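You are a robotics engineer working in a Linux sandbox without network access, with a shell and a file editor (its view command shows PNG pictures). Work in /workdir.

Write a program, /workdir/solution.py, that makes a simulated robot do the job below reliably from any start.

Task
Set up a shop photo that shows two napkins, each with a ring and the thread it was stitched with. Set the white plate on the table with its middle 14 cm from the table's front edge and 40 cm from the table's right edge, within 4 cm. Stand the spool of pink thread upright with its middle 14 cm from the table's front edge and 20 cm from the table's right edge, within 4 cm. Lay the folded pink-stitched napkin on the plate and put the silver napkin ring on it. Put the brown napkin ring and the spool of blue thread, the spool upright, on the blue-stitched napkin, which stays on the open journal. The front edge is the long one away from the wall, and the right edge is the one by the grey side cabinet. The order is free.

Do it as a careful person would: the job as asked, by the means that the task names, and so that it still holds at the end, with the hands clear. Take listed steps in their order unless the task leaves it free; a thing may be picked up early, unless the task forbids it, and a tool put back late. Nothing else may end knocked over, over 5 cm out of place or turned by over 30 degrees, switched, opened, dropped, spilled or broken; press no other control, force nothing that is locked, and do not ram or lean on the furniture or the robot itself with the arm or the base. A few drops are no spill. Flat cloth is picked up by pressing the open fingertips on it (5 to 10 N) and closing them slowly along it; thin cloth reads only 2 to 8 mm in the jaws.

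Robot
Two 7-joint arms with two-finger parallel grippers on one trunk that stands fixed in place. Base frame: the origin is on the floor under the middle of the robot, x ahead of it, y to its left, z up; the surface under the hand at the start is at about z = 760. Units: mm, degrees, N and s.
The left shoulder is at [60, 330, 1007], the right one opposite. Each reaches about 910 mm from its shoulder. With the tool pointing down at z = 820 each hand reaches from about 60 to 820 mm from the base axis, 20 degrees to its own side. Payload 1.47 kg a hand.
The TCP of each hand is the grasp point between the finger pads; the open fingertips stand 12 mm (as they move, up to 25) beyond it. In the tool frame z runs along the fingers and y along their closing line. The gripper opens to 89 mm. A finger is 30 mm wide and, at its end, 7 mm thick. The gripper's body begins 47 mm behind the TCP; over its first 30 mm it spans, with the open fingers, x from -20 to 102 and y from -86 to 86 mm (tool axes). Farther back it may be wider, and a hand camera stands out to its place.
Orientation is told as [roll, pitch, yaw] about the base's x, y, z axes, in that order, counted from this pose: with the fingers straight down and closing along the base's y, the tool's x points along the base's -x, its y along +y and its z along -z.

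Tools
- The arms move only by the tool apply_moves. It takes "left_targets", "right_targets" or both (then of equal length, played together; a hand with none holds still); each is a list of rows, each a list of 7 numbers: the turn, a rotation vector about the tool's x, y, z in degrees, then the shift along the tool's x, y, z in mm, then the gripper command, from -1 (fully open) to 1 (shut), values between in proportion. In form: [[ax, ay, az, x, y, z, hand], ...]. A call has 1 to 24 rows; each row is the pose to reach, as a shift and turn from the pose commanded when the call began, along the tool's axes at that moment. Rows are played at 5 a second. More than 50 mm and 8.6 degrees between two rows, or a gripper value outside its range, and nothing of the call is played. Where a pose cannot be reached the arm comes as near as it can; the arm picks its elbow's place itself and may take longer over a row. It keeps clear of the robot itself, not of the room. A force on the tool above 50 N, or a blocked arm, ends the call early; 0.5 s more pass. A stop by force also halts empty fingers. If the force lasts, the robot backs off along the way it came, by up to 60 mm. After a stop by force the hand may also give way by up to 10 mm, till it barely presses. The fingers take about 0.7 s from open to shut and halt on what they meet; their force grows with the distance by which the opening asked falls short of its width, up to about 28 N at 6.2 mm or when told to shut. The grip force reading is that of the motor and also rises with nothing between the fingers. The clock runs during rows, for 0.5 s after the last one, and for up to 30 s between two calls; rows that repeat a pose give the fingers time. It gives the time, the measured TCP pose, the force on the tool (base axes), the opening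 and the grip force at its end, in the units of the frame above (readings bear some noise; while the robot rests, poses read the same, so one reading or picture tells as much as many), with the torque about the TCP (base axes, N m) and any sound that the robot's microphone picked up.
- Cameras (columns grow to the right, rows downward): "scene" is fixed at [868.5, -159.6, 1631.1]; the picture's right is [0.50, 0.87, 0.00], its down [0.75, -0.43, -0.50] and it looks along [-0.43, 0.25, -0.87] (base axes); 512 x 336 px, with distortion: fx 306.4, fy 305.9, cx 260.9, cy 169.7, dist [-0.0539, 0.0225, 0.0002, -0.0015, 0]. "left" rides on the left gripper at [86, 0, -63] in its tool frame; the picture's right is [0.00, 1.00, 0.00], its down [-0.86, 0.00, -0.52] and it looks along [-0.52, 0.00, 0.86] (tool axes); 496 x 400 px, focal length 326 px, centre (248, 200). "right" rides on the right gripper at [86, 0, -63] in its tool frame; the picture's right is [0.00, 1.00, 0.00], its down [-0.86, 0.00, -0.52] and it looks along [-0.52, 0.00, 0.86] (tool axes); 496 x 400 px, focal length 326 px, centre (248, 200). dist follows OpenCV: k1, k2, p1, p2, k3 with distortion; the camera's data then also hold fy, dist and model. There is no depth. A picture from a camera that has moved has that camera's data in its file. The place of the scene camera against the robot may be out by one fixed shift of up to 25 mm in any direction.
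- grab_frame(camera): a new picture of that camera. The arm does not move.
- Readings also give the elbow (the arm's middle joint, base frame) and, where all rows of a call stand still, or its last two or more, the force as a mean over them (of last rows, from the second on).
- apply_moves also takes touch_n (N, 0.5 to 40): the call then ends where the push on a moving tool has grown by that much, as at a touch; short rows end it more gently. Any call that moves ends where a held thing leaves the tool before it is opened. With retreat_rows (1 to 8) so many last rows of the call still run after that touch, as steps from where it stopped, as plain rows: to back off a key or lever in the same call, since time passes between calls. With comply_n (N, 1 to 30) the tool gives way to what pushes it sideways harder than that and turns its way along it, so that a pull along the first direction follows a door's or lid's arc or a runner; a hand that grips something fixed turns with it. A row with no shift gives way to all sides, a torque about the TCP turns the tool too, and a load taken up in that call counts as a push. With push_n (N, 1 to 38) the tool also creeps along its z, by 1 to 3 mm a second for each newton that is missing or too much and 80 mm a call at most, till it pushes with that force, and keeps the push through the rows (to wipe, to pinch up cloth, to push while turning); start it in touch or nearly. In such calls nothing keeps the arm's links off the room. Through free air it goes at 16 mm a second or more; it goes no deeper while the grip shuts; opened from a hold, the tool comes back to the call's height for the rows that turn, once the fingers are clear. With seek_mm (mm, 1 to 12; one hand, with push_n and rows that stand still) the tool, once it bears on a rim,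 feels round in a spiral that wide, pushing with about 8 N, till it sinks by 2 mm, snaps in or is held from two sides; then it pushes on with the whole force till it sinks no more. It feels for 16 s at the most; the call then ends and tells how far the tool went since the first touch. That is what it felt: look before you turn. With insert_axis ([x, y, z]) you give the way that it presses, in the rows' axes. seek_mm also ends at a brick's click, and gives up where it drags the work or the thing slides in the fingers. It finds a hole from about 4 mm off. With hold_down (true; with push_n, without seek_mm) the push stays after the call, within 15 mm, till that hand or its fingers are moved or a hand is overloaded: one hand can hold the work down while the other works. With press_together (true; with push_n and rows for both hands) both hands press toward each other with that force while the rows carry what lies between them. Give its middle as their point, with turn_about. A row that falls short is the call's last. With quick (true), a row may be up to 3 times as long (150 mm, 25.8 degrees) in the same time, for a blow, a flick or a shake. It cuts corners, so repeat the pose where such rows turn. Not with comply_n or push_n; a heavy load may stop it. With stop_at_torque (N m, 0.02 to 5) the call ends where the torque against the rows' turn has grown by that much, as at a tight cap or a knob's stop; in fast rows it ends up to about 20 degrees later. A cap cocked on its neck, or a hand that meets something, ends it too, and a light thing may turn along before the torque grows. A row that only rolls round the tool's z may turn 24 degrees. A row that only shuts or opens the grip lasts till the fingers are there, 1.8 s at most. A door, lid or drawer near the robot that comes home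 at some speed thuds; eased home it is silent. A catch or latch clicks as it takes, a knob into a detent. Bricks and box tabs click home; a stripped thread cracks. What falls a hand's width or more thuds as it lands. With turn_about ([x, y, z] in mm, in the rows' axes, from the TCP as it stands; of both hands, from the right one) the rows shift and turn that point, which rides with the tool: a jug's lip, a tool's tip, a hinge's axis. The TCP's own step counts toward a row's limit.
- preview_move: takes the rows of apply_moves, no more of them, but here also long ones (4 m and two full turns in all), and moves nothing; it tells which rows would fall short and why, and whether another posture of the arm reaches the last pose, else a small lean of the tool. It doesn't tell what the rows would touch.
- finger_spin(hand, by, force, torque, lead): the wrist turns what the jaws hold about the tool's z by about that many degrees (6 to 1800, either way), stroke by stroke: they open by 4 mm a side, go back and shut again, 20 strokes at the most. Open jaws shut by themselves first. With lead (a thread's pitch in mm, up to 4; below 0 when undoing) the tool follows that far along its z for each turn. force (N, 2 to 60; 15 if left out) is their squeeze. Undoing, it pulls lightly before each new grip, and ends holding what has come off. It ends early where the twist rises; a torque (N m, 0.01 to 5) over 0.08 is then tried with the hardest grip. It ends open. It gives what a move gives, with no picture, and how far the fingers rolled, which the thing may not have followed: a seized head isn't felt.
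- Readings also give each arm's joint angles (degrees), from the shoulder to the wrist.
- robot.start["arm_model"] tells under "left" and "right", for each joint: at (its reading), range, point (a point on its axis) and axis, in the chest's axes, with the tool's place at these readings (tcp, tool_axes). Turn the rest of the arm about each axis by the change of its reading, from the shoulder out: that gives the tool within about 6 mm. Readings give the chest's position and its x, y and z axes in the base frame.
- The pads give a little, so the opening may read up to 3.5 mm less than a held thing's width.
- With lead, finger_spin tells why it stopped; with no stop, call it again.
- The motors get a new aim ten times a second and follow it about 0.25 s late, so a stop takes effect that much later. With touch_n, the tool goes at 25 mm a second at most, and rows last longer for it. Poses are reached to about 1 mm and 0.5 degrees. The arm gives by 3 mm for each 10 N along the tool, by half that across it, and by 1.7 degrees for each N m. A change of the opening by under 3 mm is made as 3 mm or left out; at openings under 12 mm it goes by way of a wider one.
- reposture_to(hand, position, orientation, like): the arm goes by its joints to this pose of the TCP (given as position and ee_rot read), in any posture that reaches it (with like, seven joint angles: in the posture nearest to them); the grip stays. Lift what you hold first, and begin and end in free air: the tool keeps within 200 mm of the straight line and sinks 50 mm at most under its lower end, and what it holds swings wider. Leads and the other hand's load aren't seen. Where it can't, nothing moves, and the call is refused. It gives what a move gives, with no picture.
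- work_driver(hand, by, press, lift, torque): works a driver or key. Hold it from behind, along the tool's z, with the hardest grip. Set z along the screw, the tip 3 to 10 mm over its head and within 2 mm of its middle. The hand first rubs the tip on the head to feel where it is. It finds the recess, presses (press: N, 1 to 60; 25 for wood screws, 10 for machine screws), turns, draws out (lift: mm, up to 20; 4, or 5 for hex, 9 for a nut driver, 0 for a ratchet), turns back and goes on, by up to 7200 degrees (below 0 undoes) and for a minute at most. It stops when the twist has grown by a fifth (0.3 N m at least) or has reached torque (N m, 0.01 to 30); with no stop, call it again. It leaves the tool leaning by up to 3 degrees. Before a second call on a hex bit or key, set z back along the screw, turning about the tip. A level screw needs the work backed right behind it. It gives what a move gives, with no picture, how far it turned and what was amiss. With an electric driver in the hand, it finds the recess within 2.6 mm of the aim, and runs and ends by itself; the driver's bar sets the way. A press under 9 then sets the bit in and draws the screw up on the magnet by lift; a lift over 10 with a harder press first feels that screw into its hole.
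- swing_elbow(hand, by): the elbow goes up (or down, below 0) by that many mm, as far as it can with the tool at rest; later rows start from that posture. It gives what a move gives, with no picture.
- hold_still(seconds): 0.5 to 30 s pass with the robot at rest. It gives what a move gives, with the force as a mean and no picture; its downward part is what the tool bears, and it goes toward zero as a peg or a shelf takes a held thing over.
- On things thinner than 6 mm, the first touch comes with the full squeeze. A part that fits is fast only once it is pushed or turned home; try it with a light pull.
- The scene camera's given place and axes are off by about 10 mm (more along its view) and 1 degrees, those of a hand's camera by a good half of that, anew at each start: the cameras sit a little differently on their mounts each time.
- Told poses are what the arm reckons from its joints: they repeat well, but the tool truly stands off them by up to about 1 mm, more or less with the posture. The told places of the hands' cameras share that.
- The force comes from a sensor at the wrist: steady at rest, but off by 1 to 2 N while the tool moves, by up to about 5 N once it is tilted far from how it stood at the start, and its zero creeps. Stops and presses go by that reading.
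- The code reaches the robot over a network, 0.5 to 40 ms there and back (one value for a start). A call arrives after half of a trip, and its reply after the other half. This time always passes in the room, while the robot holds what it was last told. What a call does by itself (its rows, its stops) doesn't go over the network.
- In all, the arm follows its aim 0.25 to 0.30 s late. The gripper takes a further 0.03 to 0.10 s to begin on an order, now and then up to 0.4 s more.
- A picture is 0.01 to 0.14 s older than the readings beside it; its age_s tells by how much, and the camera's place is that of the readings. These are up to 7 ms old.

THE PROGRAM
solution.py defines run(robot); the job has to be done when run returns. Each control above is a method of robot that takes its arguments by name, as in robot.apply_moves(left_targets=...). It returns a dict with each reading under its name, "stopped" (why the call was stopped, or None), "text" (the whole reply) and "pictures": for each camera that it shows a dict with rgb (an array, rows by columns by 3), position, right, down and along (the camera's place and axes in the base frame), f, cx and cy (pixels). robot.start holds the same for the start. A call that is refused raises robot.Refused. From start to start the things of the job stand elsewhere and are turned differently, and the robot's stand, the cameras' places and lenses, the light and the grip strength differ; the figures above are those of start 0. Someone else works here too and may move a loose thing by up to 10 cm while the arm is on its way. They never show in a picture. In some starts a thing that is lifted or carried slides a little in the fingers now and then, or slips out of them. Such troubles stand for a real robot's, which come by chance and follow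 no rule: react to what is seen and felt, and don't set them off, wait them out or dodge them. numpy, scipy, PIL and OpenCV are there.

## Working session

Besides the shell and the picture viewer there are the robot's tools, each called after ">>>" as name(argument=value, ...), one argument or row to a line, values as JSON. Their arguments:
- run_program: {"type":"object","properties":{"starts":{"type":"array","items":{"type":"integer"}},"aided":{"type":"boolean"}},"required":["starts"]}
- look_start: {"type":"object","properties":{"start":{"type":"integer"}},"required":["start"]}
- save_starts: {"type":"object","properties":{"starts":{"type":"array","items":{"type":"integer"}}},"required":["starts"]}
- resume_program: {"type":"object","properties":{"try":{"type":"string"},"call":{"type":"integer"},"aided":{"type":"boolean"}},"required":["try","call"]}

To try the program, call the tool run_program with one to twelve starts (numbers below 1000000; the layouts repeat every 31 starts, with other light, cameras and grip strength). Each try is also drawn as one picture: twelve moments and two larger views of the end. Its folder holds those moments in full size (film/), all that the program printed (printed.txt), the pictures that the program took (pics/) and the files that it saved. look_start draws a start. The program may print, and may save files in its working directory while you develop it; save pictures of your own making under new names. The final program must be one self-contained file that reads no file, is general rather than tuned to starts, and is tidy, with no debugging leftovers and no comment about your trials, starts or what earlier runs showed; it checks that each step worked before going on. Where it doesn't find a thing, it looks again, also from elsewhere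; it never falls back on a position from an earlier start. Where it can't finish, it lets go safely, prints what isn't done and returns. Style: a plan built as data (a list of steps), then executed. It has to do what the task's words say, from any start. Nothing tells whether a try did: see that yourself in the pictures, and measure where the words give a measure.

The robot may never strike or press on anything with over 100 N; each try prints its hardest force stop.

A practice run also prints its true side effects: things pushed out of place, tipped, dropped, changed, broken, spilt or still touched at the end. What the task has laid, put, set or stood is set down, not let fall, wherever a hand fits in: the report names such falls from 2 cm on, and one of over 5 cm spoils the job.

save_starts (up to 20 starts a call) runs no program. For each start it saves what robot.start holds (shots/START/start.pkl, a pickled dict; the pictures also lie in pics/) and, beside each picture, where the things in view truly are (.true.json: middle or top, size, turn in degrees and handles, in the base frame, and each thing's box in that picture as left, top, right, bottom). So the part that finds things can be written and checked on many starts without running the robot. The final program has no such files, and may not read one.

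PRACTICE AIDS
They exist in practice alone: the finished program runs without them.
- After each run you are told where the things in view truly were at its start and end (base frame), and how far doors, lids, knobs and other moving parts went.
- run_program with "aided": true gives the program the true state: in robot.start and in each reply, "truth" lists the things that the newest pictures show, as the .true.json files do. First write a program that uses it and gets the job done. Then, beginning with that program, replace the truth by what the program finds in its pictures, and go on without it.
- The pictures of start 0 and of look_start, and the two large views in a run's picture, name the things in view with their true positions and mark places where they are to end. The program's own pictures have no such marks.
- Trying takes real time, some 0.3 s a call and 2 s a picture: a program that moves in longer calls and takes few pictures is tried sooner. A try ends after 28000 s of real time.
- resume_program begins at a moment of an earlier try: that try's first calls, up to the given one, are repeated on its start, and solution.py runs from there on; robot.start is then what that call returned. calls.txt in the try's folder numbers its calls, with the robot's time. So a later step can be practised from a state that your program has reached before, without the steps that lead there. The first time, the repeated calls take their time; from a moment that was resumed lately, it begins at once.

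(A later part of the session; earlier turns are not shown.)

>>> run_program(
  starts=[310,311,312,314,315,316],
)

```text
start 310: the program ran to its end; ended at 360 s after 254 calls; force stops 0; side effects: none; picture: runs/040_start310/film.png
truly, at the start (base frame, mm): white plate middle [339.0, 104.0, 768.0], turned -72.0 degrees; table front strip top [345.0, 580.0, 760.0], turned -90.0 degrees; thread spool middle [521.0, -137.0, 783.0], turned 76.0 degrees; thread spool middle [734.0, -164.0, 783.0], turned -92.0 degrees; blue stitched napkin middle [766.0, 93.0, 785.0], its own corners [[850.0, 68.0, 783.0], [848.0, 74.0, 785.0], [844.0, 71.0, 786.0], [845.0, 69.0, 786.0]], 27% lying open; napkin ring middle [365.0, -124.0, 774.0], turned 97.0 degrees; pink stitched napkin middle [345.0, 460.0, 762.0], its own corners [[258.0, 460.0, 761.0], [261.0, 455.0, 762.0], [263.0, 458.0, 763.0], [262.0, 461.0, 763.0]], 27% lying open; napkin ring middle [443.0, -83.0, 774.0], turned -32.0 degrees; right clip lever middle [564.0, 20.0, 788.0], turned to -1.3 degrees (shut -29.0, open 20.0); binder clip middle [552.0, 11.0, 780.0], turned -52.0 degrees; left clip lever middle [562.0, 398.0, 788.0], turned to -1.4 degrees (shut -29.0, open 20.0); binder clip middle [549.0, 406.0, 780.0], turned -123.0 degrees; napkin box lid middle [700.0, 343.0, 808.0], turned to -0.0 degrees (shut 0.0, open 150.0); clear napkin box middle [704.0, 344.0, 795.0], turned -76.0 degrees; red stitched napkin middle [704.0, 345.0, 786.0], its own corners [[630.0, 389.0, 786.0], [630.0, 386.0, 786.0], [634.0, 387.0, 788.0], [634.0, 390.0, 788.0]], 27% lying open; art journal middle [719.0, 116.0, 775.0], turned -90.0 degrees
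truly, at the end (base frame, mm): white plate middle [354.0, 201.0, 768.0], turned -74.0 degrees; table front strip top [345.0, 580.0, 760.0], turned -90.0 degrees; thread spool middle [352.0, 0.0, 781.0], turned 101.0 degrees; thread spool middle [755.0, 59.0, 807.0], turned -79.0 degrees; blue stitched napkin middle [766.0, 93.0, 785.0], its own corners [[850.0, 68.0, 783.0], [848.0, 74.0, 785.0], [844.0, 71.0, 786.0], [845.0, 69.0, 786.0]], 27% lying open; napkin ring middle [771.0, 122.0, 799.0], turned 144.0 degrees; pink stitched napkin middle [351.0, 202.0, 768.0], its own corners [[270.0, 199.0, 774.0], [271.0, 194.0, 775.0], [273.0, 201.0, 775.0], [269.0, 202.0, 777.0]], 26% lying open; napkin ring middle [354.0, 203.0, 782.0], turned -9.0 degrees; left clip lever middle [562.0, 398.0, 788.0], turned to -1.4 degrees (shut -29.0, open 20.0); binder clip middle [549.0, 406.0, 780.0], turned -123.0 degrees
truly, parts that move: right clip lever turns from -29 (shut) to 20 (open) degrees: -1.3 at the start, -1.3 to -1.3 on the way, -1.3 at the end; left clip lever turns from -29 (shut) to 20 (open) degrees: -1.4 at the start, -1.4 to -1.4 on the way, -1.4 at the end; napkin box lid turns from 0 (shut) to 150 (open) degrees: -0 at the start, -0 to -0 on the way, -0 at the end; journal cover turns from 180 (shut) to 0 (open) degrees: -0 at the start, -0 to -0 on the way, -0 at the end; basket handle turns from 0 (shut) to 180 (open) degrees: -0 at the start, -0 to -0 on the way, -0 at the end
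Everything is in its place.

start 311: the program ran to its end; ended at 390 s after 275 calls; force stops 0; side effects: none; picture: runs/040_start311/film.png
truly, at the start (base frame, mm): white plate middle [464.0, 67.0, 768.0], turned 109.0 degrees; table front strip top [445.0, 530.0, 760.0], turned -90.0 degrees; thread spool middle [687.0, -219.0, 783.0], turned 167.0 degrees; thread spool middle [874.0, -206.0, 783.0], turned -115.0 degrees; blue stitched napkin middle [866.0, 43.0, 785.0], its own corners [[950.0, 18.0, 783.0], [948.0, 24.0, 785.0], [944.0, 21.0, 786.0], [945.0, 19.0, 786.0]], 27% lying open; napkin ring middle [555.0, -155.0, 774.0], turned -68.0 degrees; pink stitched napkin middle [445.0, 410.0, 762.0], its own corners [[358.0, 410.0, 761.0], [361.0, 405.0, 762.0], [363.0, 408.0, 763.0], [362.0, 411.0, 763.0]], 27% lying open; napkin ring middle [341.0, -194.0, 774.0], turned -96.0 degrees; right clip lever middle [664.0, -30.0, 788.0], turned to -1.3 degrees (shut -29.0, open 20.0); binder clip middle [652.0, -39.0, 780.0], turned -52.0 degrees
truly, at the end (base frame, mm): white plate middle [452.0, 153.0, 768.0], turned 109.0 degrees; table front strip top [445.0, 530.0, 760.0], turned -90.0 degrees; thread spool middle [452.0, -46.0, 781.0], turned -167.0 degrees; thread spool middle [855.0, 9.0, 807.0], turned -95.0 degrees; blue stitched napkin middle [866.0, 43.0, 785.0], its own corners [[950.0, 18.0, 783.0], [948.0, 24.0, 785.0], [944.0, 21.0, 786.0], [945.0, 19.0, 786.0]], 27% lying open; napkin ring middle [872.0, 73.0, 799.0], turned -32.0 degrees; pink stitched napkin middle [456.0, 154.0, 768.0], its own corners [[375.0, 154.0, 772.0], [376.0, 148.0, 772.0], [377.0, 153.0, 773.0], [374.0, 155.0, 774.0]],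 26% lying open; napkin ring middle [458.0, 154.0, 782.0], turned -63.0 degrees
truly, parts that move: right clip lever turns from -29 (shut) to 20 (open) degrees: -1.3 at the start, -1.3 to -1.3 on the way, -1.3 at the end; left clip lever turns from -29 (shut) to 20 (open) degrees: -1.4 at the start, -1.4 to -1.4 on the way, -1.4 at the end; napkin box lid turns from 0 (shut) to 150 (open) degrees: -0 at the start, -0 to -0 on the way, -0 at the end; journal cover turns from 180 (shut) to 0 (open) degrees: -0 at the start, -0 to -0 on the way, -0 at the end; basket handle turns from 0 (shut) to 180 (open) degrees: -0 at the start, -0 to -0 on the way, -0 at the end
Setback with the brown ring: the left hand was stopped in row 9 (left hand): the held thing left the tool
Everything is in its place.

start 312: the program ran to its end; ended at 384 s after 257 calls; force stops 0; side effects: none; picture: runs/040_start312/film.png
truly, at the start (base frame, mm): white plate middle [389.0, 126.0, 768.0], turned 81.0 degrees; table front strip top [445.0, 580.0, 760.0], turned -90.0 degrees; thread spool middle [691.0, -167.0, 783.0], turned -46.0 degrees; thread spool middle [779.0, -156.0, 783.0], turned 37.0 degrees; blue stitched napkin middle [866.0, 93.0, 785.0], its own corners [[950.0, 68.0, 783.0], [948.0, 74.0, 785.0], [944.0, 71.0, 786.0], [945.0, 69.0, 786.0]], 27% lying open; napkin ring middle [482.0, -117.0, 774.0], turned 164.0 degrees; pink stitched napkin middle [445.0, 460.0, 762.0], its own corners [[358.0, 460.0, 761.0], [361.0, 455.0, 762.0], [363.0, 458.0, 763.0], [362.0, 461.0, 763.0]], 27% lying open; napkin ring middle [555.0, -34.0, 774.0], turned -104.0 degrees; right clip lever middle [664.0, 20.0, 788.0], turned to -1.3 degrees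 (shut -29.0, open 20.0); binder clip middle [652.0, 11.0, 780.0], turned -52.0 degrees; left clip lever middle [662.0, 398.0, 788.0], turned to -1.4 degrees (shut -29.0, open 20.0); binder clip middle [649.0, 406.0, 780.0], turned -123.0 degrees
truly, at the end (base frame, mm): white plate middle [452.0, 203.0, 768.0], turned 82.0 degrees; table front strip top [445.0, 580.0, 760.0], turned -90.0 degrees; thread spool middle [452.0, 4.0, 781.0], turned -23.0 degrees; thread spool middle [856.0, 60.0, 807.0], turned 53.0 degrees; blue stitched napkin middle [866.0, 93.0, 785.0], its own corners [[950.0, 68.0, 783.0], [948.0, 74.0, 785.0], [944.0, 71.0, 786.0], [945.0, 69.0, 786.0]], 27% lying open; napkin ring middle [872.0, 120.0, 799.0], turned -163.0 degrees; pink stitched napkin middle [445.0, 201.0, 768.0], its own corners [[365.0, 203.0, 776.0], [365.0, 197.0, 777.0], [367.0, 201.0, 777.0], [366.0, 203.0, 780.0]], 26% lying open; napkin ring middle [446.0, 201.0, 782.0], turned -88.0 degrees
truly, parts that move: right clip lever turns from -29 (shut) to 20 (open) degrees: -1.3 at the start, -1.3 to -1.3 on the way, -1.3 at the end; left clip lever turns from -29 (shut) to 20 (open) degrees: -1.4 at the start, -1.4 to -1.4 on the way, -1.4 at the end; napkin box lid turns from 0 (shut) to 150 (open) degrees: -0 at the start, -0 to -0 on the way, -0 at the end; journal cover turns from 180 (shut) to 0 (open) degrees: -0 at the start, -0 to -0 on the way, -0 at the end; basket handle turns from 0 (shut) to 180 (open) degrees: -0 at the start, -0 to -0 on the way, -0 at the end
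Everything is in its place.

start 314: the program ran to its end; ended at 380 s after 256 calls; force stops 0; side effects: none; picture: runs/040_start314/film.png
truly, at the start (base frame, mm): white plate middle [359.0, 136.0, 768.0], turned -96.0 degrees; table front strip top [345.0, 630.0, 760.0], turned -90.0 degrees; thread spool middle [575.0, -82.0, 783.0], turned -124.0 degrees; thread spool middle [764.0, -87.0, 783.0], turned 141.0 degrees; blue stitched napkin middle [766.0, 143.0, 785.0], its own corners [[850.0, 118.0, 783.0], [848.0, 124.0, 785.0], [844.0, 121.0, 786.0], [845.0, 119.0, 786.0]], 27% lying open; napkin ring middle [446.0, -32.0, 774.0], turned 15.0 degrees; pink stitched napkin middle [345.0, 510.0, 762.0], its own corners [[258.0, 510.0, 761.0], [261.0, 505.0, 762.0], [263.0, 508.0, 763.0], [262.0, 511.0, 763.0]], 27% lying open; napkin ring middle [297.0, -64.0, 774.0], turned -150.0 degrees; napkin box lid middle [700.0, 393.0, 808.0], turned to -0.0 degrees (shut 0.0, open 150.0); left clip lever middle [562.0, 448.0, 788.0], turned to -1.4 degrees (shut -29.0, open 20.0); clear napkin box middle [704.0, 394.0, 795.0], turned -76.0 degrees; red stitched napkin middle [704.0, 395.0, 786.0], its own corners [[630.0, 439.0, 786.0], [630.0, 436.0, 786.0], [634.0, 437.0, 788.0], [634.0, 440.0, 788.0]], 27% lying open; binder clip middle [549.0, 456.0, 780.0], turned -123.0 degrees; journal cover middle [720.0, 375.0, 776.0], turned to -0.0 degrees (shut 180.0, open 0.0); frosted plastic board middle [719.0, 409.0, 767.0], turned -90.0 degrees; art journal middle [719.0, 166.0, 775.0], turned -90.0 degrees
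truly, at the end (base frame, mm): white plate middle [352.0, 253.0, 768.0], turned -96.0 degrees; table front strip top [345.0, 630.0, 760.0], turned -90.0 degrees; thread spool middle [354.0, 53.0, 781.0], turned -98.0 degrees; thread spool middle [756.0, 109.0, 807.0], turned 154.0 degrees; blue stitched napkin middle [766.0, 143.0, 785.0], its own corners [[850.0, 118.0, 783.0], [848.0, 124.0, 785.0], [844.0, 121.0, 786.0], [845.0, 119.0, 786.0]], 27% lying open; napkin ring middle [771.0, 172.0, 799.0], turned 45.0 degrees; pink stitched napkin middle [355.0, 252.0, 768.0], its own corners [[274.0, 250.0, 773.0], [276.0, 246.0, 773.0], [277.0, 251.0, 773.0], [274.0, 252.0, 774.0]], 26% lying open; napkin ring middle [356.0, 254.0, 782.0], turned -117.0 degrees; left clip lever middle [562.0, 448.0, 788.0], turned to -1.4 degrees (shut -29.0, open 20.0); binder clip middle [549.0, 456.0, 780.0], turned -123.0 degrees
truly, parts that move: napkin box lid turns from 0 (shut) to 150 (open) degrees: -0 at the start, -0 to -0 on the way, -0 at the end; left clip lever turns from -29 (shut) to 20 (open) degrees: -1.4 at the start, -1.4 to -1.4 on the way, -1.4 at the end; journal cover turns from 180 (shut) to 0 (open) degrees: -0 at the start, -0 to -0 on the way, -0 at the end; right clip lever turns from -29 (shut) to 20 (open) degrees: -1.3 at the start, -1.3 to -1.3 on the way, -1.3 at the end; basket handle turns from 0 (shut) to 180 (open) degrees: -0 at the start, -0 to -0 on the way, -0 at the end
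Everything is in its place.

start 315: the program ran to its end; ended at 405 s after 288 calls; force stops 0; side effects: none; picture: runs/040_start315/film.png
truly, at the start (base frame, mm): white plate middle [445.0, 86.0, 768.0], turned -90.0 degrees; table front strip top [445.0, 580.0, 760.0], turned -90.0 degrees; thread spool middle [626.0, -164.0, 783.0], turned -148.0 degrees; thread spool middle [734.0, -160.0, 783.0], turned -66.0 degrees; blue stitched napkin middle [866.0, 93.0, 785.0], its own corners [[950.0, 68.0, 783.0], [948.0, 74.0, 785.0], [944.0, 71.0, 786.0], [945.0, 69.0, 786.0]], 27% lying open; napkin ring middle [537.0, -148.0, 774.0], turned -128.0 degrees; pink stitched napkin middle [445.0, 460.0, 762.0], its own corners [[358.0, 460.0, 761.0], [361.0, 455.0, 762.0], [363.0, 458.0, 763.0], [362.0, 461.0, 763.0]], 27% lying open; napkin ring middle [438.0, -68.0, 774.0], turned -12.0 degrees; left clip lever middle [662.0, 398.0, 788.0], turned to -1.4 degrees (shut -29.0, open 20.0); binder clip middle [649.0, 406.0, 780.0], turned -123.0 degrees; right clip lever middle [664.0, 20.0, 788.0], turned to -1.3 degrees (shut -29.0, open 20.0); napkin box lid middle [800.0, 343.0, 808.0], turned to -0.0 degrees (shut 0.0, open 150.0); binder clip middle [652.0, 11.0, 780.0], turned -52.0 degrees; clear napkin box middle [804.0, 344.0, 795.0], turned -76.0 degrees; red stitched napkin middle [804.0, 345.0, 786.0], its own corners [[730.0, 389.0, 786.0], [730.0, 386.0, 786.0], [734.0, 387.0, 788.0], [734.0, 390.0, 788.0]], 27% lying open; journal cover middle [820.0, 325.0, 776.0], turned to -0.0 degrees (shut 180.0, open 0.0)
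truly, at the end (base frame, mm): white plate middle [453.0, 202.0, 768.0], turned -92.0 degrees; table front strip top [445.0, 580.0, 760.0], turned -90.0 degrees; thread spool middle [452.0, 1.0, 781.0], turned -124.0 degrees; thread spool middle [854.0, 57.0, 807.0], turned -49.0 degrees; blue stitched napkin middle [866.0, 93.0, 785.0], its own corners [[950.0, 68.0, 783.0], [948.0, 74.0, 785.0], [944.0, 71.0, 786.0], [945.0, 69.0, 786.0]], 27% lying open; napkin ring middle [872.0, 119.0, 799.0], turned -93.0 degrees; pink stitched napkin middle [452.0, 202.0, 768.0], its own corners [[371.0, 201.0, 774.0], [371.0, 198.0, 775.0], [373.0, 202.0, 775.0], [371.0, 204.0, 776.0]], 26% lying open; napkin ring middle [452.0, 200.0, 782.0], turned 21.0 degrees
truly, parts that move: left clip lever turns from -29 (shut) to 20 (open) degrees: -1.4 at the start, -1.4 to -1.4 on the way, -1.4 at the end; right clip lever turns from -29 (shut) to 20 (open) degrees: -1.3 at the start, -1.3 to -1.3 on the way, -1.3 at the end; napkin box lid turns from 0 (shut) to 150 (open) degrees: -0 at the start, -0 to -0 on the way, -0 at the end; journal cover turns from 180 (shut) to 0 (open) degrees: -0 at the start, -0 to -0 on the way, -0 at the end; basket handle turns from 0 (shut) to 180 (open) degrees: -0 at the start, -0 to -0 on the way, -0 at the end
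Everything is in its place.

start 316: the program ran to its end; ended at 507 s after 342 calls; force stops 0; side effects: none; picture: runs/040_start316/film.png
truly, at the start (base frame, mm): white plate middle [484.0, 52.0, 768.0], turned 176.0 degrees; thread spool middle [605.0, -176.0, 783.0], turned -106.0 degrees; thread spool middle [666.0, -186.0, 783.0], turned -142.0 degrees; blue stitched napkin middle [866.0, 43.0, 785.0], its own corners [[950.0, 18.0, 783.0], [948.0, 24.0, 785.0], [944.0, 21.0, 786.0], [945.0, 19.0, 786.0]], 27% lying open; napkin ring middle [338.0, -110.0, 774.0], turned 95.0 degrees; pink stitched napkin middle [445.0, 410.0, 762.0], its own corners [[358.0, 410.0, 761.0], [361.0, 405.0, 762.0], [363.0, 408.0, 763.0], [362.0, 411.0, 763.0]], 27% lying open; napkin ring middle [338.0, -44.0, 774.0], turned 89.0 degrees; right clip lever middle [664.0, -30.0, 788.0], turned to -1.3 degrees (shut -29.0, open 20.0); binder clip middle [652.0, -39.0, 780.0], turned -52.0 degrees; left clip lever middle [662.0, 348.0, 788.0], turned to -1.4 degrees (shut -29.0, open 20.0); binder clip middle [649.0, 356.0, 780.0], turned -123.0 degrees; napkin box lid middle [800.0, 293.0, 808.0], turned to -0.0 degrees (shut 0.0, open 150.0)
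truly, at the end (base frame, mm): white plate middle [449.0, 155.0, 768.0], turned 177.0 degrees; thread spool middle [449.0, -46.0, 781.0], turned -85.0 degrees; thread spool middle [856.0, 9.0, 807.0], turned -116.0 degrees; blue stitched napkin middle [866.0, 43.0, 785.0], its own corners [[950.0, 18.0, 783.0], [948.0, 24.0, 785.0], [944.0, 21.0, 786.0], [945.0, 19.0, 786.0]], 27% lying open; napkin ring middle [870.0, 72.0, 799.0], turned 165.0 degrees; pink stitched napkin middle [443.0, 156.0, 768.0], its own corners [[363.0, 156.0, 776.0], [364.0, 150.0, 776.0], [365.0, 156.0, 776.0], [363.0, 157.0, 778.0]], 26% lying open; napkin ring middle [444.0, 156.0, 782.0], turned 111.0 degrees
truly, parts that move: right clip lever turns from -29 (shut) to 20 (open) degrees: -1.3 at the start, -1.3 to -1.3 on the way, -1.3 at the end; left clip lever turns from -29 (shut) to 20 (open) degrees: -1.4 at the start, -1.4 to -1.4 on the way, -1.4 at the end; napkin box lid turns from 0 (shut) to 150 (open) degrees: -0 at the start, -0 to -0 on the way, -0 at the end; journal cover turns from 180 (shut) to 0 (open) degrees: -0 at the start, -0 to -0 on the way, -0 at the end; basket handle turns from 0 (shut) to 180 (open) degrees: -0 at the start, -0 to -0 on the way, -0 at the end
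Setback with the blue spool: the right hand was stopped in row 14 (right hand): the held thing left the tool
Everything is in its place.
```

```bash
cd /workdir && wc -l solution.py && cmp solution.py sol_v1.py && ls runs | tail -8 && ls runs/040_start310 runs/040_start310/film && cat mont.py
```

```text
1258 solution.py
039_start115
039_start116
040_start310
040_start311
040_start312
040_start314
040_start315
040_start316
runs/040_start310:
calls.txt
film
film.png
pics
printed.txt
solution.py

runs/040_start310/film:
00_0s.png
01_18s.png
02_39s.png
03_76s.png
04_102s.png
05_124s.png
06_162s.png
07_193s.png
08_226s.png
09_265s.png
10_310s.png
11_360s.png
import sys,cv2,numpy as np,glob,os
cols=int(sys.argv[1]); sc=float(sys.argv[2]); fs=sys.argv[3:]
ims=[]
for f in fs:
    a=cv2.imread(f); a=cv2.resize(a,None,fx=sc,fy=sc,interpolation=cv2.INTER_AREA if sc<1 else cv2.INTER_CUBIC)
    lab=(f.split('/')[1][-9:]+' ' if f.startswith('runs') else '')+os.path.basename(f)[:-4]
    cv2.putText(a,lab,(3,12),0,0.4,(0,255,255),1); ims.append(a)
H=max(i.shape[0] for i in ims); W=max(i.shape[1] for i in ims)
ims=[cv2.copyMakeBorder(i,0,H-i.shape[0],0,W-i.shape[1],0) for i in ims]
while len(ims)%cols: ims.append(np.zeros_like(ims[0]))
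cv2.imwrite('/workdir/v/m.png',np.vstack([np.hstack(ims[i:i+cols]) for i in range(0,len(ims),cols)]))
```

```bash
cd /workdir && sed -n 1,560p solution.py
```

```text
"""Set up the shop photo: two napkins, each with a ring and its spool of thread.

The job is the list PLAN at the end of this file. Each step is checked by sight, done, and
checked again. Lengths are in mm and angles in degrees, in the robot's base frame.
"""
from collections.abc import Callable
from contextlib import suppress
from dataclasses import dataclass, replace
from functools import cached_property, lru_cache, partial
from itertools import combinations, product

import cv2
import numpy as np
from scipy.optimize import least_squares
from scipy.spatial.transform import Rotation

TABLE_Z = 760.0
TRAVEL_Z = TABLE_Z + 135    # an empty hand at this height clears everything in the work area
CAMERA_LEAN = 31.0          # with the tool leaning this far, its camera looks straight down
BARE_STRIP = 240.0          # this far from the front edge, nothing covers the table
HOVER = 52.0                # how far above its grip a hand stops for a last look
NAPKIN_LIFT = 115.0         # a napkin held by its middle this high hangs free
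LOFT = 3.5                  # how much higher folded cloth stands while nothing weighs on it
FULL_OPENING = 89.0
JAW_PLAY = 10.0             # room on each side of a thing as the fingers go round it
ATTEMPTS, ROUNDS = 6, 3     # at one step, and through the whole plan
BROWN, PINK, BLUE, TEAL = 10, 48, 175, 190    # hues, as `chroma` counts them


class Setback(Exception):
    """A step did not go as meant; it may be tried again."""


class Lost(Setback):
    """A thing is nowhere to be seen."""


# ---------------------------------------------------------------- geometry

def norm(vector):
    return float(np.linalg.norm(vector))


def direction(angle):
    """Unit vector(s) in the table's plane."""
    return np.stack([np.cos(np.radians(angle)), np.sin(np.radians(angle))], axis=-1)


def bearing(vector):
    return float(np.degrees(np.arctan2(vector[1], vector[0])))


def wrap(angle, period=360.0):
    return (angle + period / 2) % period - period / 2


def at_height(xy, z):
    xy = np.asarray(xy, float)[..., :2]
    return np.concatenate([xy, np.broadcast_to(z, xy.shape[:-1])[..., None]], axis=-1)


def circle(centre, radius):
    return centre + at_height(radius * direction(np.arange(0, 360, 7.5)), 0)


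def distance_to_segment(point, start, end):
    span = end - start
    share = np.clip((point - start) @ span / max(span @ span, 1e-9), 0, 1)
    return norm(point - start - share * span)


POINTING_DOWN = np.diag([-1.0, 1.0, -1.0])


def attitude(heading, lean):
    """Tool axes with the fingers leaning out toward `heading` and the camera on that side."""
    turn = Rotation.from_euler("ZYZ", [heading, -lean, 180], degrees=True)
    return turn.as_matrix() @ POINTING_DOWN


def fingertip_length(opening):
    """How far the fingertips stand beyond the TCP at this opening."""
    return float(np.interp(opening, [22, 44, 67, 78, 89], [25, 23.4, 19.2, 16, 12]))


def gripping(thing, foot, heading, lean):
    """The pose at which the fingers cover the upper two thirds of a thing that stands at `foot`."""
    axes, (cos, sin) = attitude(heading, lean), direction(abs(lean))
    pad = foot + [0, 0, thing.height / 3 + 9 * cos + 15 * sin]
    return pad - (fingertip_length(thing.width) - 9) * axes[:, 2], axes


# ---------------------------------------------------------------- pictures

class Camera:
    """What has been learnt about one hand camera."""

    def __init__(self):
        self.mount_error = np.zeros(6)    # shift and turn on its mount, in its own axes
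        self.cast = np.zeros(3)           # the log colour that white things take on
        self.white = 0.0                  # how bright they usually are

    def calibrate(self, views):
        """Fit colour cast and mount to overlapping views; return how many details agree."""
        colours = np.concatenate([view.log_rgb[view.rgb.max(2) < 250] for view in views])[::5]
        white = colours[brightness(colours) > np.percentile(brightness(colours), 88)]
        self.cast = np.median(white - white.mean(1, keepdims=True), axis=0)
        self.white = np.median([view.white for view in views])
        pairs = shared_details(views)
        count = sum(len(pair[1]) for pair in pairs)
        restraint = np.sqrt(1 + count / 200) / np.array([4, 4, 8, 0.6, 0.6, 0.7])

        def gaps(error):
            """By how much the two lines of sight to each detail miss each other."""
            self.mount_error = error
            result = [np.zeros(0)]
            for one, pixels_1, two, pixels_2 in pairs:
                normal = np.cross(one.rays(pixels_1), two.rays(pixels_2))
                normal /= np.linalg.norm(normal, axis=1, keepdims=True) + 1e-9
                result.append(normal @ (two.position - one.position))
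            return np.concatenate(result)

        def cost(error, limit):
            return np.append(limit * np.tanh(gaps(error) / limit), restraint * error)

        error = np.zeros(6)
        for limit in (12.0, 4.0, 1.5):
            error = least_squares(cost, error, args=(limit,)).x
        return int(np.sum(np.abs(gaps(error)) < 1.0))


class View:
    """A hand camera's picture together with the place it was taken from."""

    def __init__(self, picture, camera, fingers):
        self.camera, self.fingers, self.rgb = camera, fingers, picture["rgb"]
        self.log_rgb = np.log(self.rgb.astype(np.float32) + 5)
        self.brightest = np.percentile(brightness(self.log_rgb), 99.5)
        self.focal, self.centre = picture["f"], np.array([picture["cx"], picture["cy"]]) - 0.5
        self.told_axes = np.column_stack([picture["right"], picture["down"], picture["along"]])
        self.told_position = np.array(picture["position"], float)

    @property
    def position(self):
        return self.told_position + self.told_axes @ self.camera.mount_error[:3]

    @property
    def axes(self):
        turn = Rotation.from_rotvec(self.camera.mount_error[3:], degrees=True)
        return self.told_axes @ turn.as_matrix()

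    @property
    def white(self):
        return max(self.brightest, self.camera.white - 0.25)

    def clear(self, margin=4):
        """Mask of the pixels that the hand's own fingers don't cover."""
        mask = np.ones(self.rgb.shape[:2], np.uint8)
        for corners in self.fingers:
            cv2.fillConvexPoly(mask, cv2.convexHull(self.project(corners).astype(np.int32)), 0)
        return cv2.erode(mask, np.ones((2 * margin + 1,) * 2))

    def project(self, points):
        local = (points - self.position) @ self.axes
        return self.centre + self.focal * local[..., :2] / np.maximum(local[..., 2:], 1.0)

    def rays(self, pixels):
        return at_height((pixels - self.centre) / self.focal, 1.0) @ self.axes.T

    def slide(self, point, z):
        """The point at height z on the line of sight through `point`."""
        sight = point - self.position
        return self.position + sight * (z - self.position[2]) / sight[..., 2:]

    def sample(self, points):
        """The white-balanced log colours at an array of points, and which of them are in view."""
        pixels = self.project(points).astype(np.float32).reshape(-1, points.shape[-2], 2)
        colours = cv2.remap(self.log_rgb, pixels, None, cv2.INTER_LINEAR,
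                            borderMode=cv2.BORDER_REPLICATE) - self.camera.cast.astype(np.float32)
        seen = cv2.remap(self.clear(), pixels, None, cv2.INTER_NEAREST) > 0
        return colours.reshape(points.shape), seen.reshape(points.shape[:-1])

    def band(self, centre, inner, outer):
        """The colours on a level ring between two radii, with one row for each radius."""
        return self.sample(np.array([circle(centre, r) for r in np.arange(inner, outer, 0.5)]))[0]

    def colour(self, points):
        """The typical colour of those of the points that are in view."""
        colours, seen = self.sample(points)
        return np.median(colours[seen], axis=0) if seen.any() else np.zeros(3)


class Map:
    """A view laid on the level plane at height z, in square cells about a pixel wide."""

    def __init__(self, view, z, finest=0.7, margin=0.0):
        rows, columns = view.rgb.shape[:2]
        rays = view.rays(np.array(list(product((0, columns), (0, rows))), float))
        rays[:, 2] = np.minimum(rays[:, 2], -0.8)
        outline = view.slide(view.position + rays, z)[:, :2]
        self.z, self.cell = z, max(finest, (view.position[2] - z) / view.focal)
        ticks = [np.arange(low - margin, high + margin, self.cell)
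                 for low, high in zip(outline.min(0), outline.max(0))]
        self.points = at_height(np.stack(np.meshgrid(*ticks), axis=-1), z)
        self.colours, self.seen = view.sample(self.points)

    def blur(self, layer, millimetres):
        return cv2.GaussianBlur(layer.astype(np.float32), (0, 0), millimetres / self.cell)

    def annulus(self, inner, outer):
        """A kernel that averages between two radii, and the angle of each of its cells."""
        ticks = self.cell * np.arange(-int(outer / self.cell) - 1, int(outer / self.cell) + 2)
        x, y = np.meshgrid(ticks, ticks)
        depth = np.minimum(np.hypot(x, y) - inner, outer - np.hypot(x, y))
        kernel = np.clip(depth / self.cell + 0.5, 0, 1)
        return kernel / kernel.sum(), np.arctan2(y, x)

    def around(self, layer, inner, outer):
        return correlate(layer, self.annulus(inner, outer)[0])

    def disc(self, radius):
        return (self.annulus(-radius, radius)[0] > 0).astype(np.uint8)

    @cached_property
    def edges(self):
        """For each cell, a complex number: how clear its edge is, at twice the edge's angle."""
        smooth = self.blur(self.colours, 0.8 * self.cell)
        slope = np.gradient(smooth, axis=1) + 1j * np.gradient(smooth, axis=0)
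        energy = np.sum(np.abs(slope) ** 2, axis=2)
        grain = 3 * np.percentile(energy[self.seen], 40) + 2e-4
        return self.seen * np.sum(slope ** 2, axis=2) / (energy + grain)

    def roundness(self, inner, outer):
        """For each cell, how well the edges between two radii from it run round it (at most 1)."""
        kernel, angle = self.annulus(inner, outer)
        return (correlate(self.edges.real, kernel * np.cos(2 * angle))
                + correlate(self.edges.imag, kernel * np.sin(2 * angle)))

    def within(self, point, radius):
        return np.linalg.norm(self.points - point, axis=2) < radius

    def best_square(self, layer, side, allowed):
        """(Contrast, heading of a diagonal, middle) of the square that stands out most."""
        cells = int(0.85 * side / self.cell)
        ticks = self.cell * np.arange(-cells, cells + 1)
        offsets, fits = np.stack(np.meshgrid(ticks, ticks), axis=-1), []
        for angle in range(0, 90, 5):
            depth = side / 2 - np.abs(offsets @ direction([angle - 45, angle + 45]).T).max(-1)
            inner, outer = (np.clip(np.minimum(gap, 10 - gap), 0, 2) for gap in (depth, -depth))
            score = correlate(layer, inner / inner.sum() - outer / outer.sum())[allowed]
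            fits.append((score.max(), angle, self.points[allowed][score.argmax()]))
        return max(fits, key=lambda fit: fit[0])

    def peaks(self, score, least, spacing):
        """The cells where a score has a local top of at least `least`, best first."""
        size = 2 * int(spacing / self.cell) + 1
        tops = (score >= least) & (score == cv2.dilate(score, np.ones((size, size))))
        return sorted(zip(*np.nonzero(tops)), key=lambda cell: -score[cell])[:8]


def correlate(layer, kernel):
    return cv2.filter2D(layer.astype(np.float32), -1, kernel, borderType=cv2.BORDER_REPLICATE)


def brightness(colours):
    return colours.mean(-1)


def chroma(colours):
    """Log colours as complex numbers: the size is how coloured they are, the angle their hue."""
    red, green, blue = np.moveaxis(colours, -1, 0)
    return (red - blue) / np.sqrt(2) + 1j * (red + blue - 2 * green) / np.sqrt(6)


def tint(colours, hue, leeway=16):
    """How strongly colours are of this hue; zero for any other hue."""
    value = chroma(colours)
    return np.abs(value) * (np.abs(wrap(np.angle(value, deg=True) - hue)) < leeway)


def shared_details(views):
    """For each pair of views, the pixels at which both show the same small details."""
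    sift, matcher = cv2.SIFT_create(900, contrastThreshold=0.015), cv2.BFMatcher()
    details, pairs = [], []
    for view in views:
        grey = cv2.createCLAHE(3.0, (4, 4)).apply(cv2.cvtColor(view.rgb, cv2.COLOR_RGB2GRAY))
        spots, looks = sift.detectAndCompute(grey, view.clear(margin=30))
        if len(spots) > 10:
            details.append((view, np.array([spot.pt for spot in spots]), looks))
    for (one, pixels_1, looks_1), (two, pixels_2, looks_2) in combinations(details, 2):
        matches = [best for best, second in matcher.knnMatch(looks_1, looks_2, k=2)
                   if best.distance < 0.75 * second.distance]
        first = pixels_1[[match.queryIdx for match in matches]]
        second = pixels_2[[match.trainIdx for match in matches]]
        apart = (one.slide(one.position + one.rays(first), TABLE_Z)
                 - two.slide(two.position + two.rays(second), TABLE_Z))
        same = np.linalg.norm(apart, axis=1) < 40
        pairs.append((one, first[same], two, second[same]))
    return pairs


# ---------------------------------------------------------------- finding things

@dataclass(frozen=True)
class Sighting:
    foot: np.ndarray        # the middle of the thing's underside
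    heading: float = 0.0    # toward a napkin's stitched corner, or along a fallen spool
    fallen: bool = False

    @property
    def xy(self):
        return self.foot[:2]


@lru_cache(maxsize=4)
def round_tops(view, height, bands, least):
    """(Middle, score) of the level round tops with edges in these bands of radii, best first.

    The size at which a top shows tells how high above the table its thing stands.
    """
    chart = Map(view, TABLE_Z + height)
    levels = chart.z + np.array([0, 8, 16, 25])
    scales = (view.position[2] - chart.z) / (view.position[2] - levels)
    scores = np.array([np.mean([chart.roundness(scale * inner, scale * outer)
                                for inner, outer in bands], axis=0) for scale in scales])
    score, level = scores.max(0), levels[scores.argmax(0)]
    return [(view.slide(chart.points[cell], level[cell]), score[cell])
            for cell in chart.peaks(score, least, spacing=1.35 * np.max(bands))]


@dataclass(frozen=True)
class Ring:
    name: str
    metal: bool    # or else of brown wood
    width, height, slant = 46.0, 28.0, 0

    def find(self, view):
        """A thin round wall with shade inside it, either bright and colourless or brown."""
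        for top, score in round_tops(view, self.height, ((19.3, 21), (22, 23.7)), 0.47):
            wall = view.band(top, 18, 26.5)
            light, outside = brightness(wall), brightness(view.colour(circle(top, 33)))
            typical = np.median(wall, axis=1)
            glint = np.median(wall[light.argmax(0), range(light.shape[1])], axis=0)
            shiny = brightness(glint) > outside + 0.3 and abs(chroma(glint)) < 0.1
            brown = 0 if shiny else tint(typical, BROWN, leeway=30).max()
            if self.metal:    # on white cloth it mirrors the white and shows only faintly
                plain = abs(chroma(view.sample(circle(top, 15))[0])).max() < 0.2
                clear = score > 0.6 or (plain and outside > view.white - 0.6)
                right = clear and brown < 0.075 and (shiny or abs(chroma(typical)).max() < 0.14)
            else:
                right = score > 0.55 and brown > 0.11
            if right and np.median(light.min(0)) < outside - 0.3:
                return Sighting(self.foot(view, top))
        return None

    def foot(self, view, middle):
        """Where it stands, given the middle of either edge; on white, the lower shows best."""
        def contrast(centre):
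            return np.percentile(np.ptp(brightness(view.band(centre, 19, 25.5)), axis=0), 30)

        up = np.array([0, 0, self.height])
        below, beyond = middle - up, view.slide(middle, middle[2] - self.height)
        return beyond if contrast(beyond + up) > contrast(below) + 0.1 else below


@dataclass(frozen=True)
class Spool:
    name: str
    hue: float
    width, height, slant = 28.0, 43.0, 17    # seen at a slant, since the top hides the thread

    def find(self, view):
        return self.find_upright(view) or self.find_fallen(view)

    def find_upright(self, view):
        """A white disc with a hole, and the thread's colour on its side or down that hole."""
        for top, _ in round_tops(view, self.height, ((13, 15), (2.2, 4.2)), 0.66):
            facing = bearing(view.position - top) + np.linspace(-25, 25, 9)
            side = view.colour(top + at_height(12 * direction(facing), -30))
            hole, face = view.colour(circle(top - [0, 0, 3], 1.2)), view.colour(circle(top, 9))
            if abs(chroma(face)) < 0.08 and max(tint(side, self.hue), tint(hole, self.hue)) > 0.12:
                return Sighting(top - [0, 0, self.height])
        return None

    def find_fallen(self, view):
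        """The whole oblong of thread, between two white ends, that it then shows from above."""
        chart = Map(view, TABLE_Z + 10 + self.width / 2)
        thread = chart.seen & (tint(chart.blur(chart.colours, 0.7), self.hue, leeway=22) > 0.18)
        count, patches = cv2.connectedComponents(
            cv2.morphologyEx(thread.astype(np.uint8), cv2.MORPH_OPEN, chart.disc(3)))
        ends = np.array(list(product((-19, 19), range(-12, 13))))

        def fit(points, heading):
            axes, middle = at_height(direction([heading, heading + 90]), 0), points.mean(0)
            inside = np.all(abs((points - middle) @ axes.T) < [17, 12], axis=1)
            return 3 * inside.mean() + brightness(view.sample(middle + ends @ axes)[0]).mean()

        for points in (chart.points[patches == patch] for patch in range(1, count)):
            middle = points.mean(0)
            short, long = np.sqrt(12 * np.linalg.eigvalsh(np.cov(points[:, :2].T)))
            solid = len(points) * chart.cell ** 2 > 0.96 * short * long
            steep = norm((view.position - middle)[:2]) < 0.6 * (view.position[2] - middle[2])
            if solid and steep and short > 22 and 27 < long < 42:
                if view.sample(circle(middle, 27))[1].all():
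                    heading = max(range(0, 180, 2), key=partial(fit, points))
                    return Sighting(middle - [0, 0, self.width / 2], heading, fallen=True)
        return None

    def shows_top(self, view, seen):
        """Whether the end of a fallen spool that lies toward its heading has the hole in it."""
        ahead, across = at_height(direction([seen.heading, seen.heading + 90]), 0)
        middle = seen.foot + self.height / 2 * ahead + [0, 0, self.width / 2]
        face = [middle + y * across + [0, 0, z] for y, z in product(range(-6, 7), repeat=2)]
        light = brightness(view.sample(np.array(face))[0])
        return np.percentile(light, 8) < np.median(light) - 0.28


@dataclass(frozen=True)
class Plate:
    name: str
    width, height, surface, slant = 193.0, 17.0, 6.0, 0

    def find(self, view):
        """A white disc, of whose rim a part is enough."""
        chart, radius = Map(view, TABLE_Z + self.height, finest=1.5, margin=90), self.width / 2
        score = chart.roundness(radius - 2.5, radius + 2.5)
        share_seen = chart.around(chart.seen, radius - 2.5, radius + 2.5)
        for cell in chart.peaks(score - 0.45 * share_seen, 0.07, spacing=40):
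            inside, outside = (brightness(view.colour(circle(chart.points[cell], radius + step)))
                               for step in (-8, 8))
            if inside > max(outside + 0.5, view.white - 0.7):
                return Sighting(at_height(chart.points[cell], TABLE_Z))
        return None


@dataclass(frozen=True)
class Napkin:
    name: str
    hue: float
    leeway: float    # of the stitches' hue, which strong light bleaches and shifts
    level: float     # about how high above the table it lies
    width, height, surface, slant = 120.0, 3.0, 2.0, 0

    def find(self, view):
        """The light square that lies round stitches of the right colour."""
        chart = Map(view, TABLE_Z + self.level + self.height, finest=1.2, margin=50)
        fine, coarse = chart.blur(chart.colours, 1), chart.blur(chart.colours, 4)
        cloth = chart.seen & (brightness(coarse) > view.white - 0.55) & (abs(chroma(coarse)) < 0.12)
        inner = cv2.erode(cloth.astype(np.uint8), chart.disc(6))
        ground = chart.blur(fine * inner[..., None], 12) / (chart.blur(inner, 12)[..., None] + 1e-6)
        stitches = inner * tint(fine - ground, self.hue, self.leeway) > 0.03
        stitches &= abs(chroma(fine)) > abs(chroma(ground))
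        area = chart.around(stitches, -45, 45) * np.pi * 45 ** 2
        if area.max() < 50:
            return None
        densest = chart.points.reshape(-1, 3)[area.argmax()]
        corner = chart.points[stitches & chart.within(densest, 60)].mean(0)
        allowed = (chart.within(corner, 55) & ~chart.within(corner, 18)
                   & (chart.around(cloth, -55, 55) > 0.45))
        if not allowed.any():
            return None
        light = brightness(fine) + 2 * chroma(fine).imag
        own = np.percentile(light[cloth & chart.within(densest, 50)], 70)
        likeness = np.where(chart.seen, np.clip(light - own, -0.25, 0), -0.12)
        contrast, angle, middle = chart.best_square(likeness, self.width, allowed)
        boxed = np.mean(tint(coarse[chart.within(middle, 50)], TEAL, 9) > 0.2) > 0.1    # its label
        if boxed or contrast * min(area.max(), 200) < 12:
            return None
        heading = bearing(corner - middle)
        return Sighting(middle - [0, 0, self.height], heading + wrap(angle - heading, 90))


@dataclass(frozen=True)
class Table:
    axes: np.ndarray       # the inward normals of the front edge and of the right edge
    offsets: np.ndarray    # where the edges lie along them

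    @classmethod
    def find(cls, views):
        """Fit the two edges to where the wooden floor shows beside the table."""
        points, inward = [], []
        for view in views:
            chart = Map(view, TABLE_Z, finest=1.5)
            floor = chart.blur(tint(chart.blur(chart.colours, 1.5), 0, leeway=25) > 0.115, 2)
            slope = np.stack(np.gradient(floor)[::-1], axis=-1)
            border = (abs(floor - 0.5) < 0.2) & (chart.around(chart.seen, -8, 8) > 0.99)
            points.extend(chart.points[border, :2])
            inward.extend(-slope[border])
        points, inward = np.reshape(points, (-1, 2)), np.reshape(inward, (-1, 2))
        inward /= np.linalg.norm(inward, axis=1, keepdims=True) + 1e-9

        def edge(normal, among):
            """(Votes, offset) of the longest straight border with this inward normal."""
            offsets = points[among & (inward @ normal > 0.95)] @ normal
            counts, _ = np.histogram(offsets, np.arange(-1000.5, 1001))
            votes = np.convolve(counts, np.ones(5), "same")
            return votes.max(), votes.argmax() - 1000.0

        fits = []
        for angle in np.arange(-15, 15.1, 0.25):
            axes = direction([angle, angle + 90])
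            front_votes, front = edge(axes[0], True)
            right_votes, right = edge(axes[1], points @ axes[0] > front + 10)
            fits.append(([front_votes, right_votes], axes, np.array([front, right])))
        votes, axes, offsets = max(fits, key=lambda fit: sum(fit[0]))
        return cls(axes, offsets) if min(votes) > 150 else None

    def point(self, from_front, from_right):
        return (self.offsets + [from_front, from_right]) @ self.axes

    def distances(self, xy):
        """How far a place is from the front edge and from the right edge."""
        return self.axes @ xy[:2] - self.offsets

    def clutter(self, xy):
        """How high the things that are no part of the job stand round a place."""
        from_front, from_right = self.distances(xy)
        if from_front < BARE_STRIP + 25 or from_right < 135:
            return 7.0     # the mat and the glass on it
        return 46.0 if from_front < 420 else 26.0    # the clips' handles, or else the journal


# ---------------------------------------------------------------- the arms

class Arm:
    """One arm with its gripper and its camera."""

    CAMERA_MOUNT = np.array([86.0, 0.0, -63.0])
    WORK_POSTURE = [-95, 75, 130, 140, -75, 85, 50]    # elbow out, shoulder joint mid-range

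    def __init__(self, robot, side):
        self.robot, self.side, self.readings = robot, side, robot.start
        self.opening, self.camera = FULL_OPENING, Camera()
        self.sign = 1 if side == "left" else -1
        model = robot.start["arm_model"][side]
        joints = np.array(model["point"])
        self.shoulder = joints[0] + robot.start["chest position"]
        self.parking = self.shoulder + at_height(380 * direction(self.sign * 55), 0)
        self.stretch = norm(joints[3] - joints[0]) + norm(joints[4] - joints[3])
        hand, axis = np.array(model["tcp"]) - joints[4], np.array(model["axis"][6])
        self.hand_length, self.wrist_offset = abs(hand @ axis), norm(np.cross(hand, axis))

    def read(self, name):
        return np.array(self.readings[f"{self.side}_{name}"], float)

    @property
    def position(self):
        return self.read("position")

    @property
    def axes(self):
        turn = Rotation.from_euler("xyz", self.read("ee_rot"), degrees=True)
        return turn.as_matrix() @ POINTING_DOWN

    @property
    def width(self):
        return float(self.read("gripper_width"))

    @property
    def upward_force(self):
```

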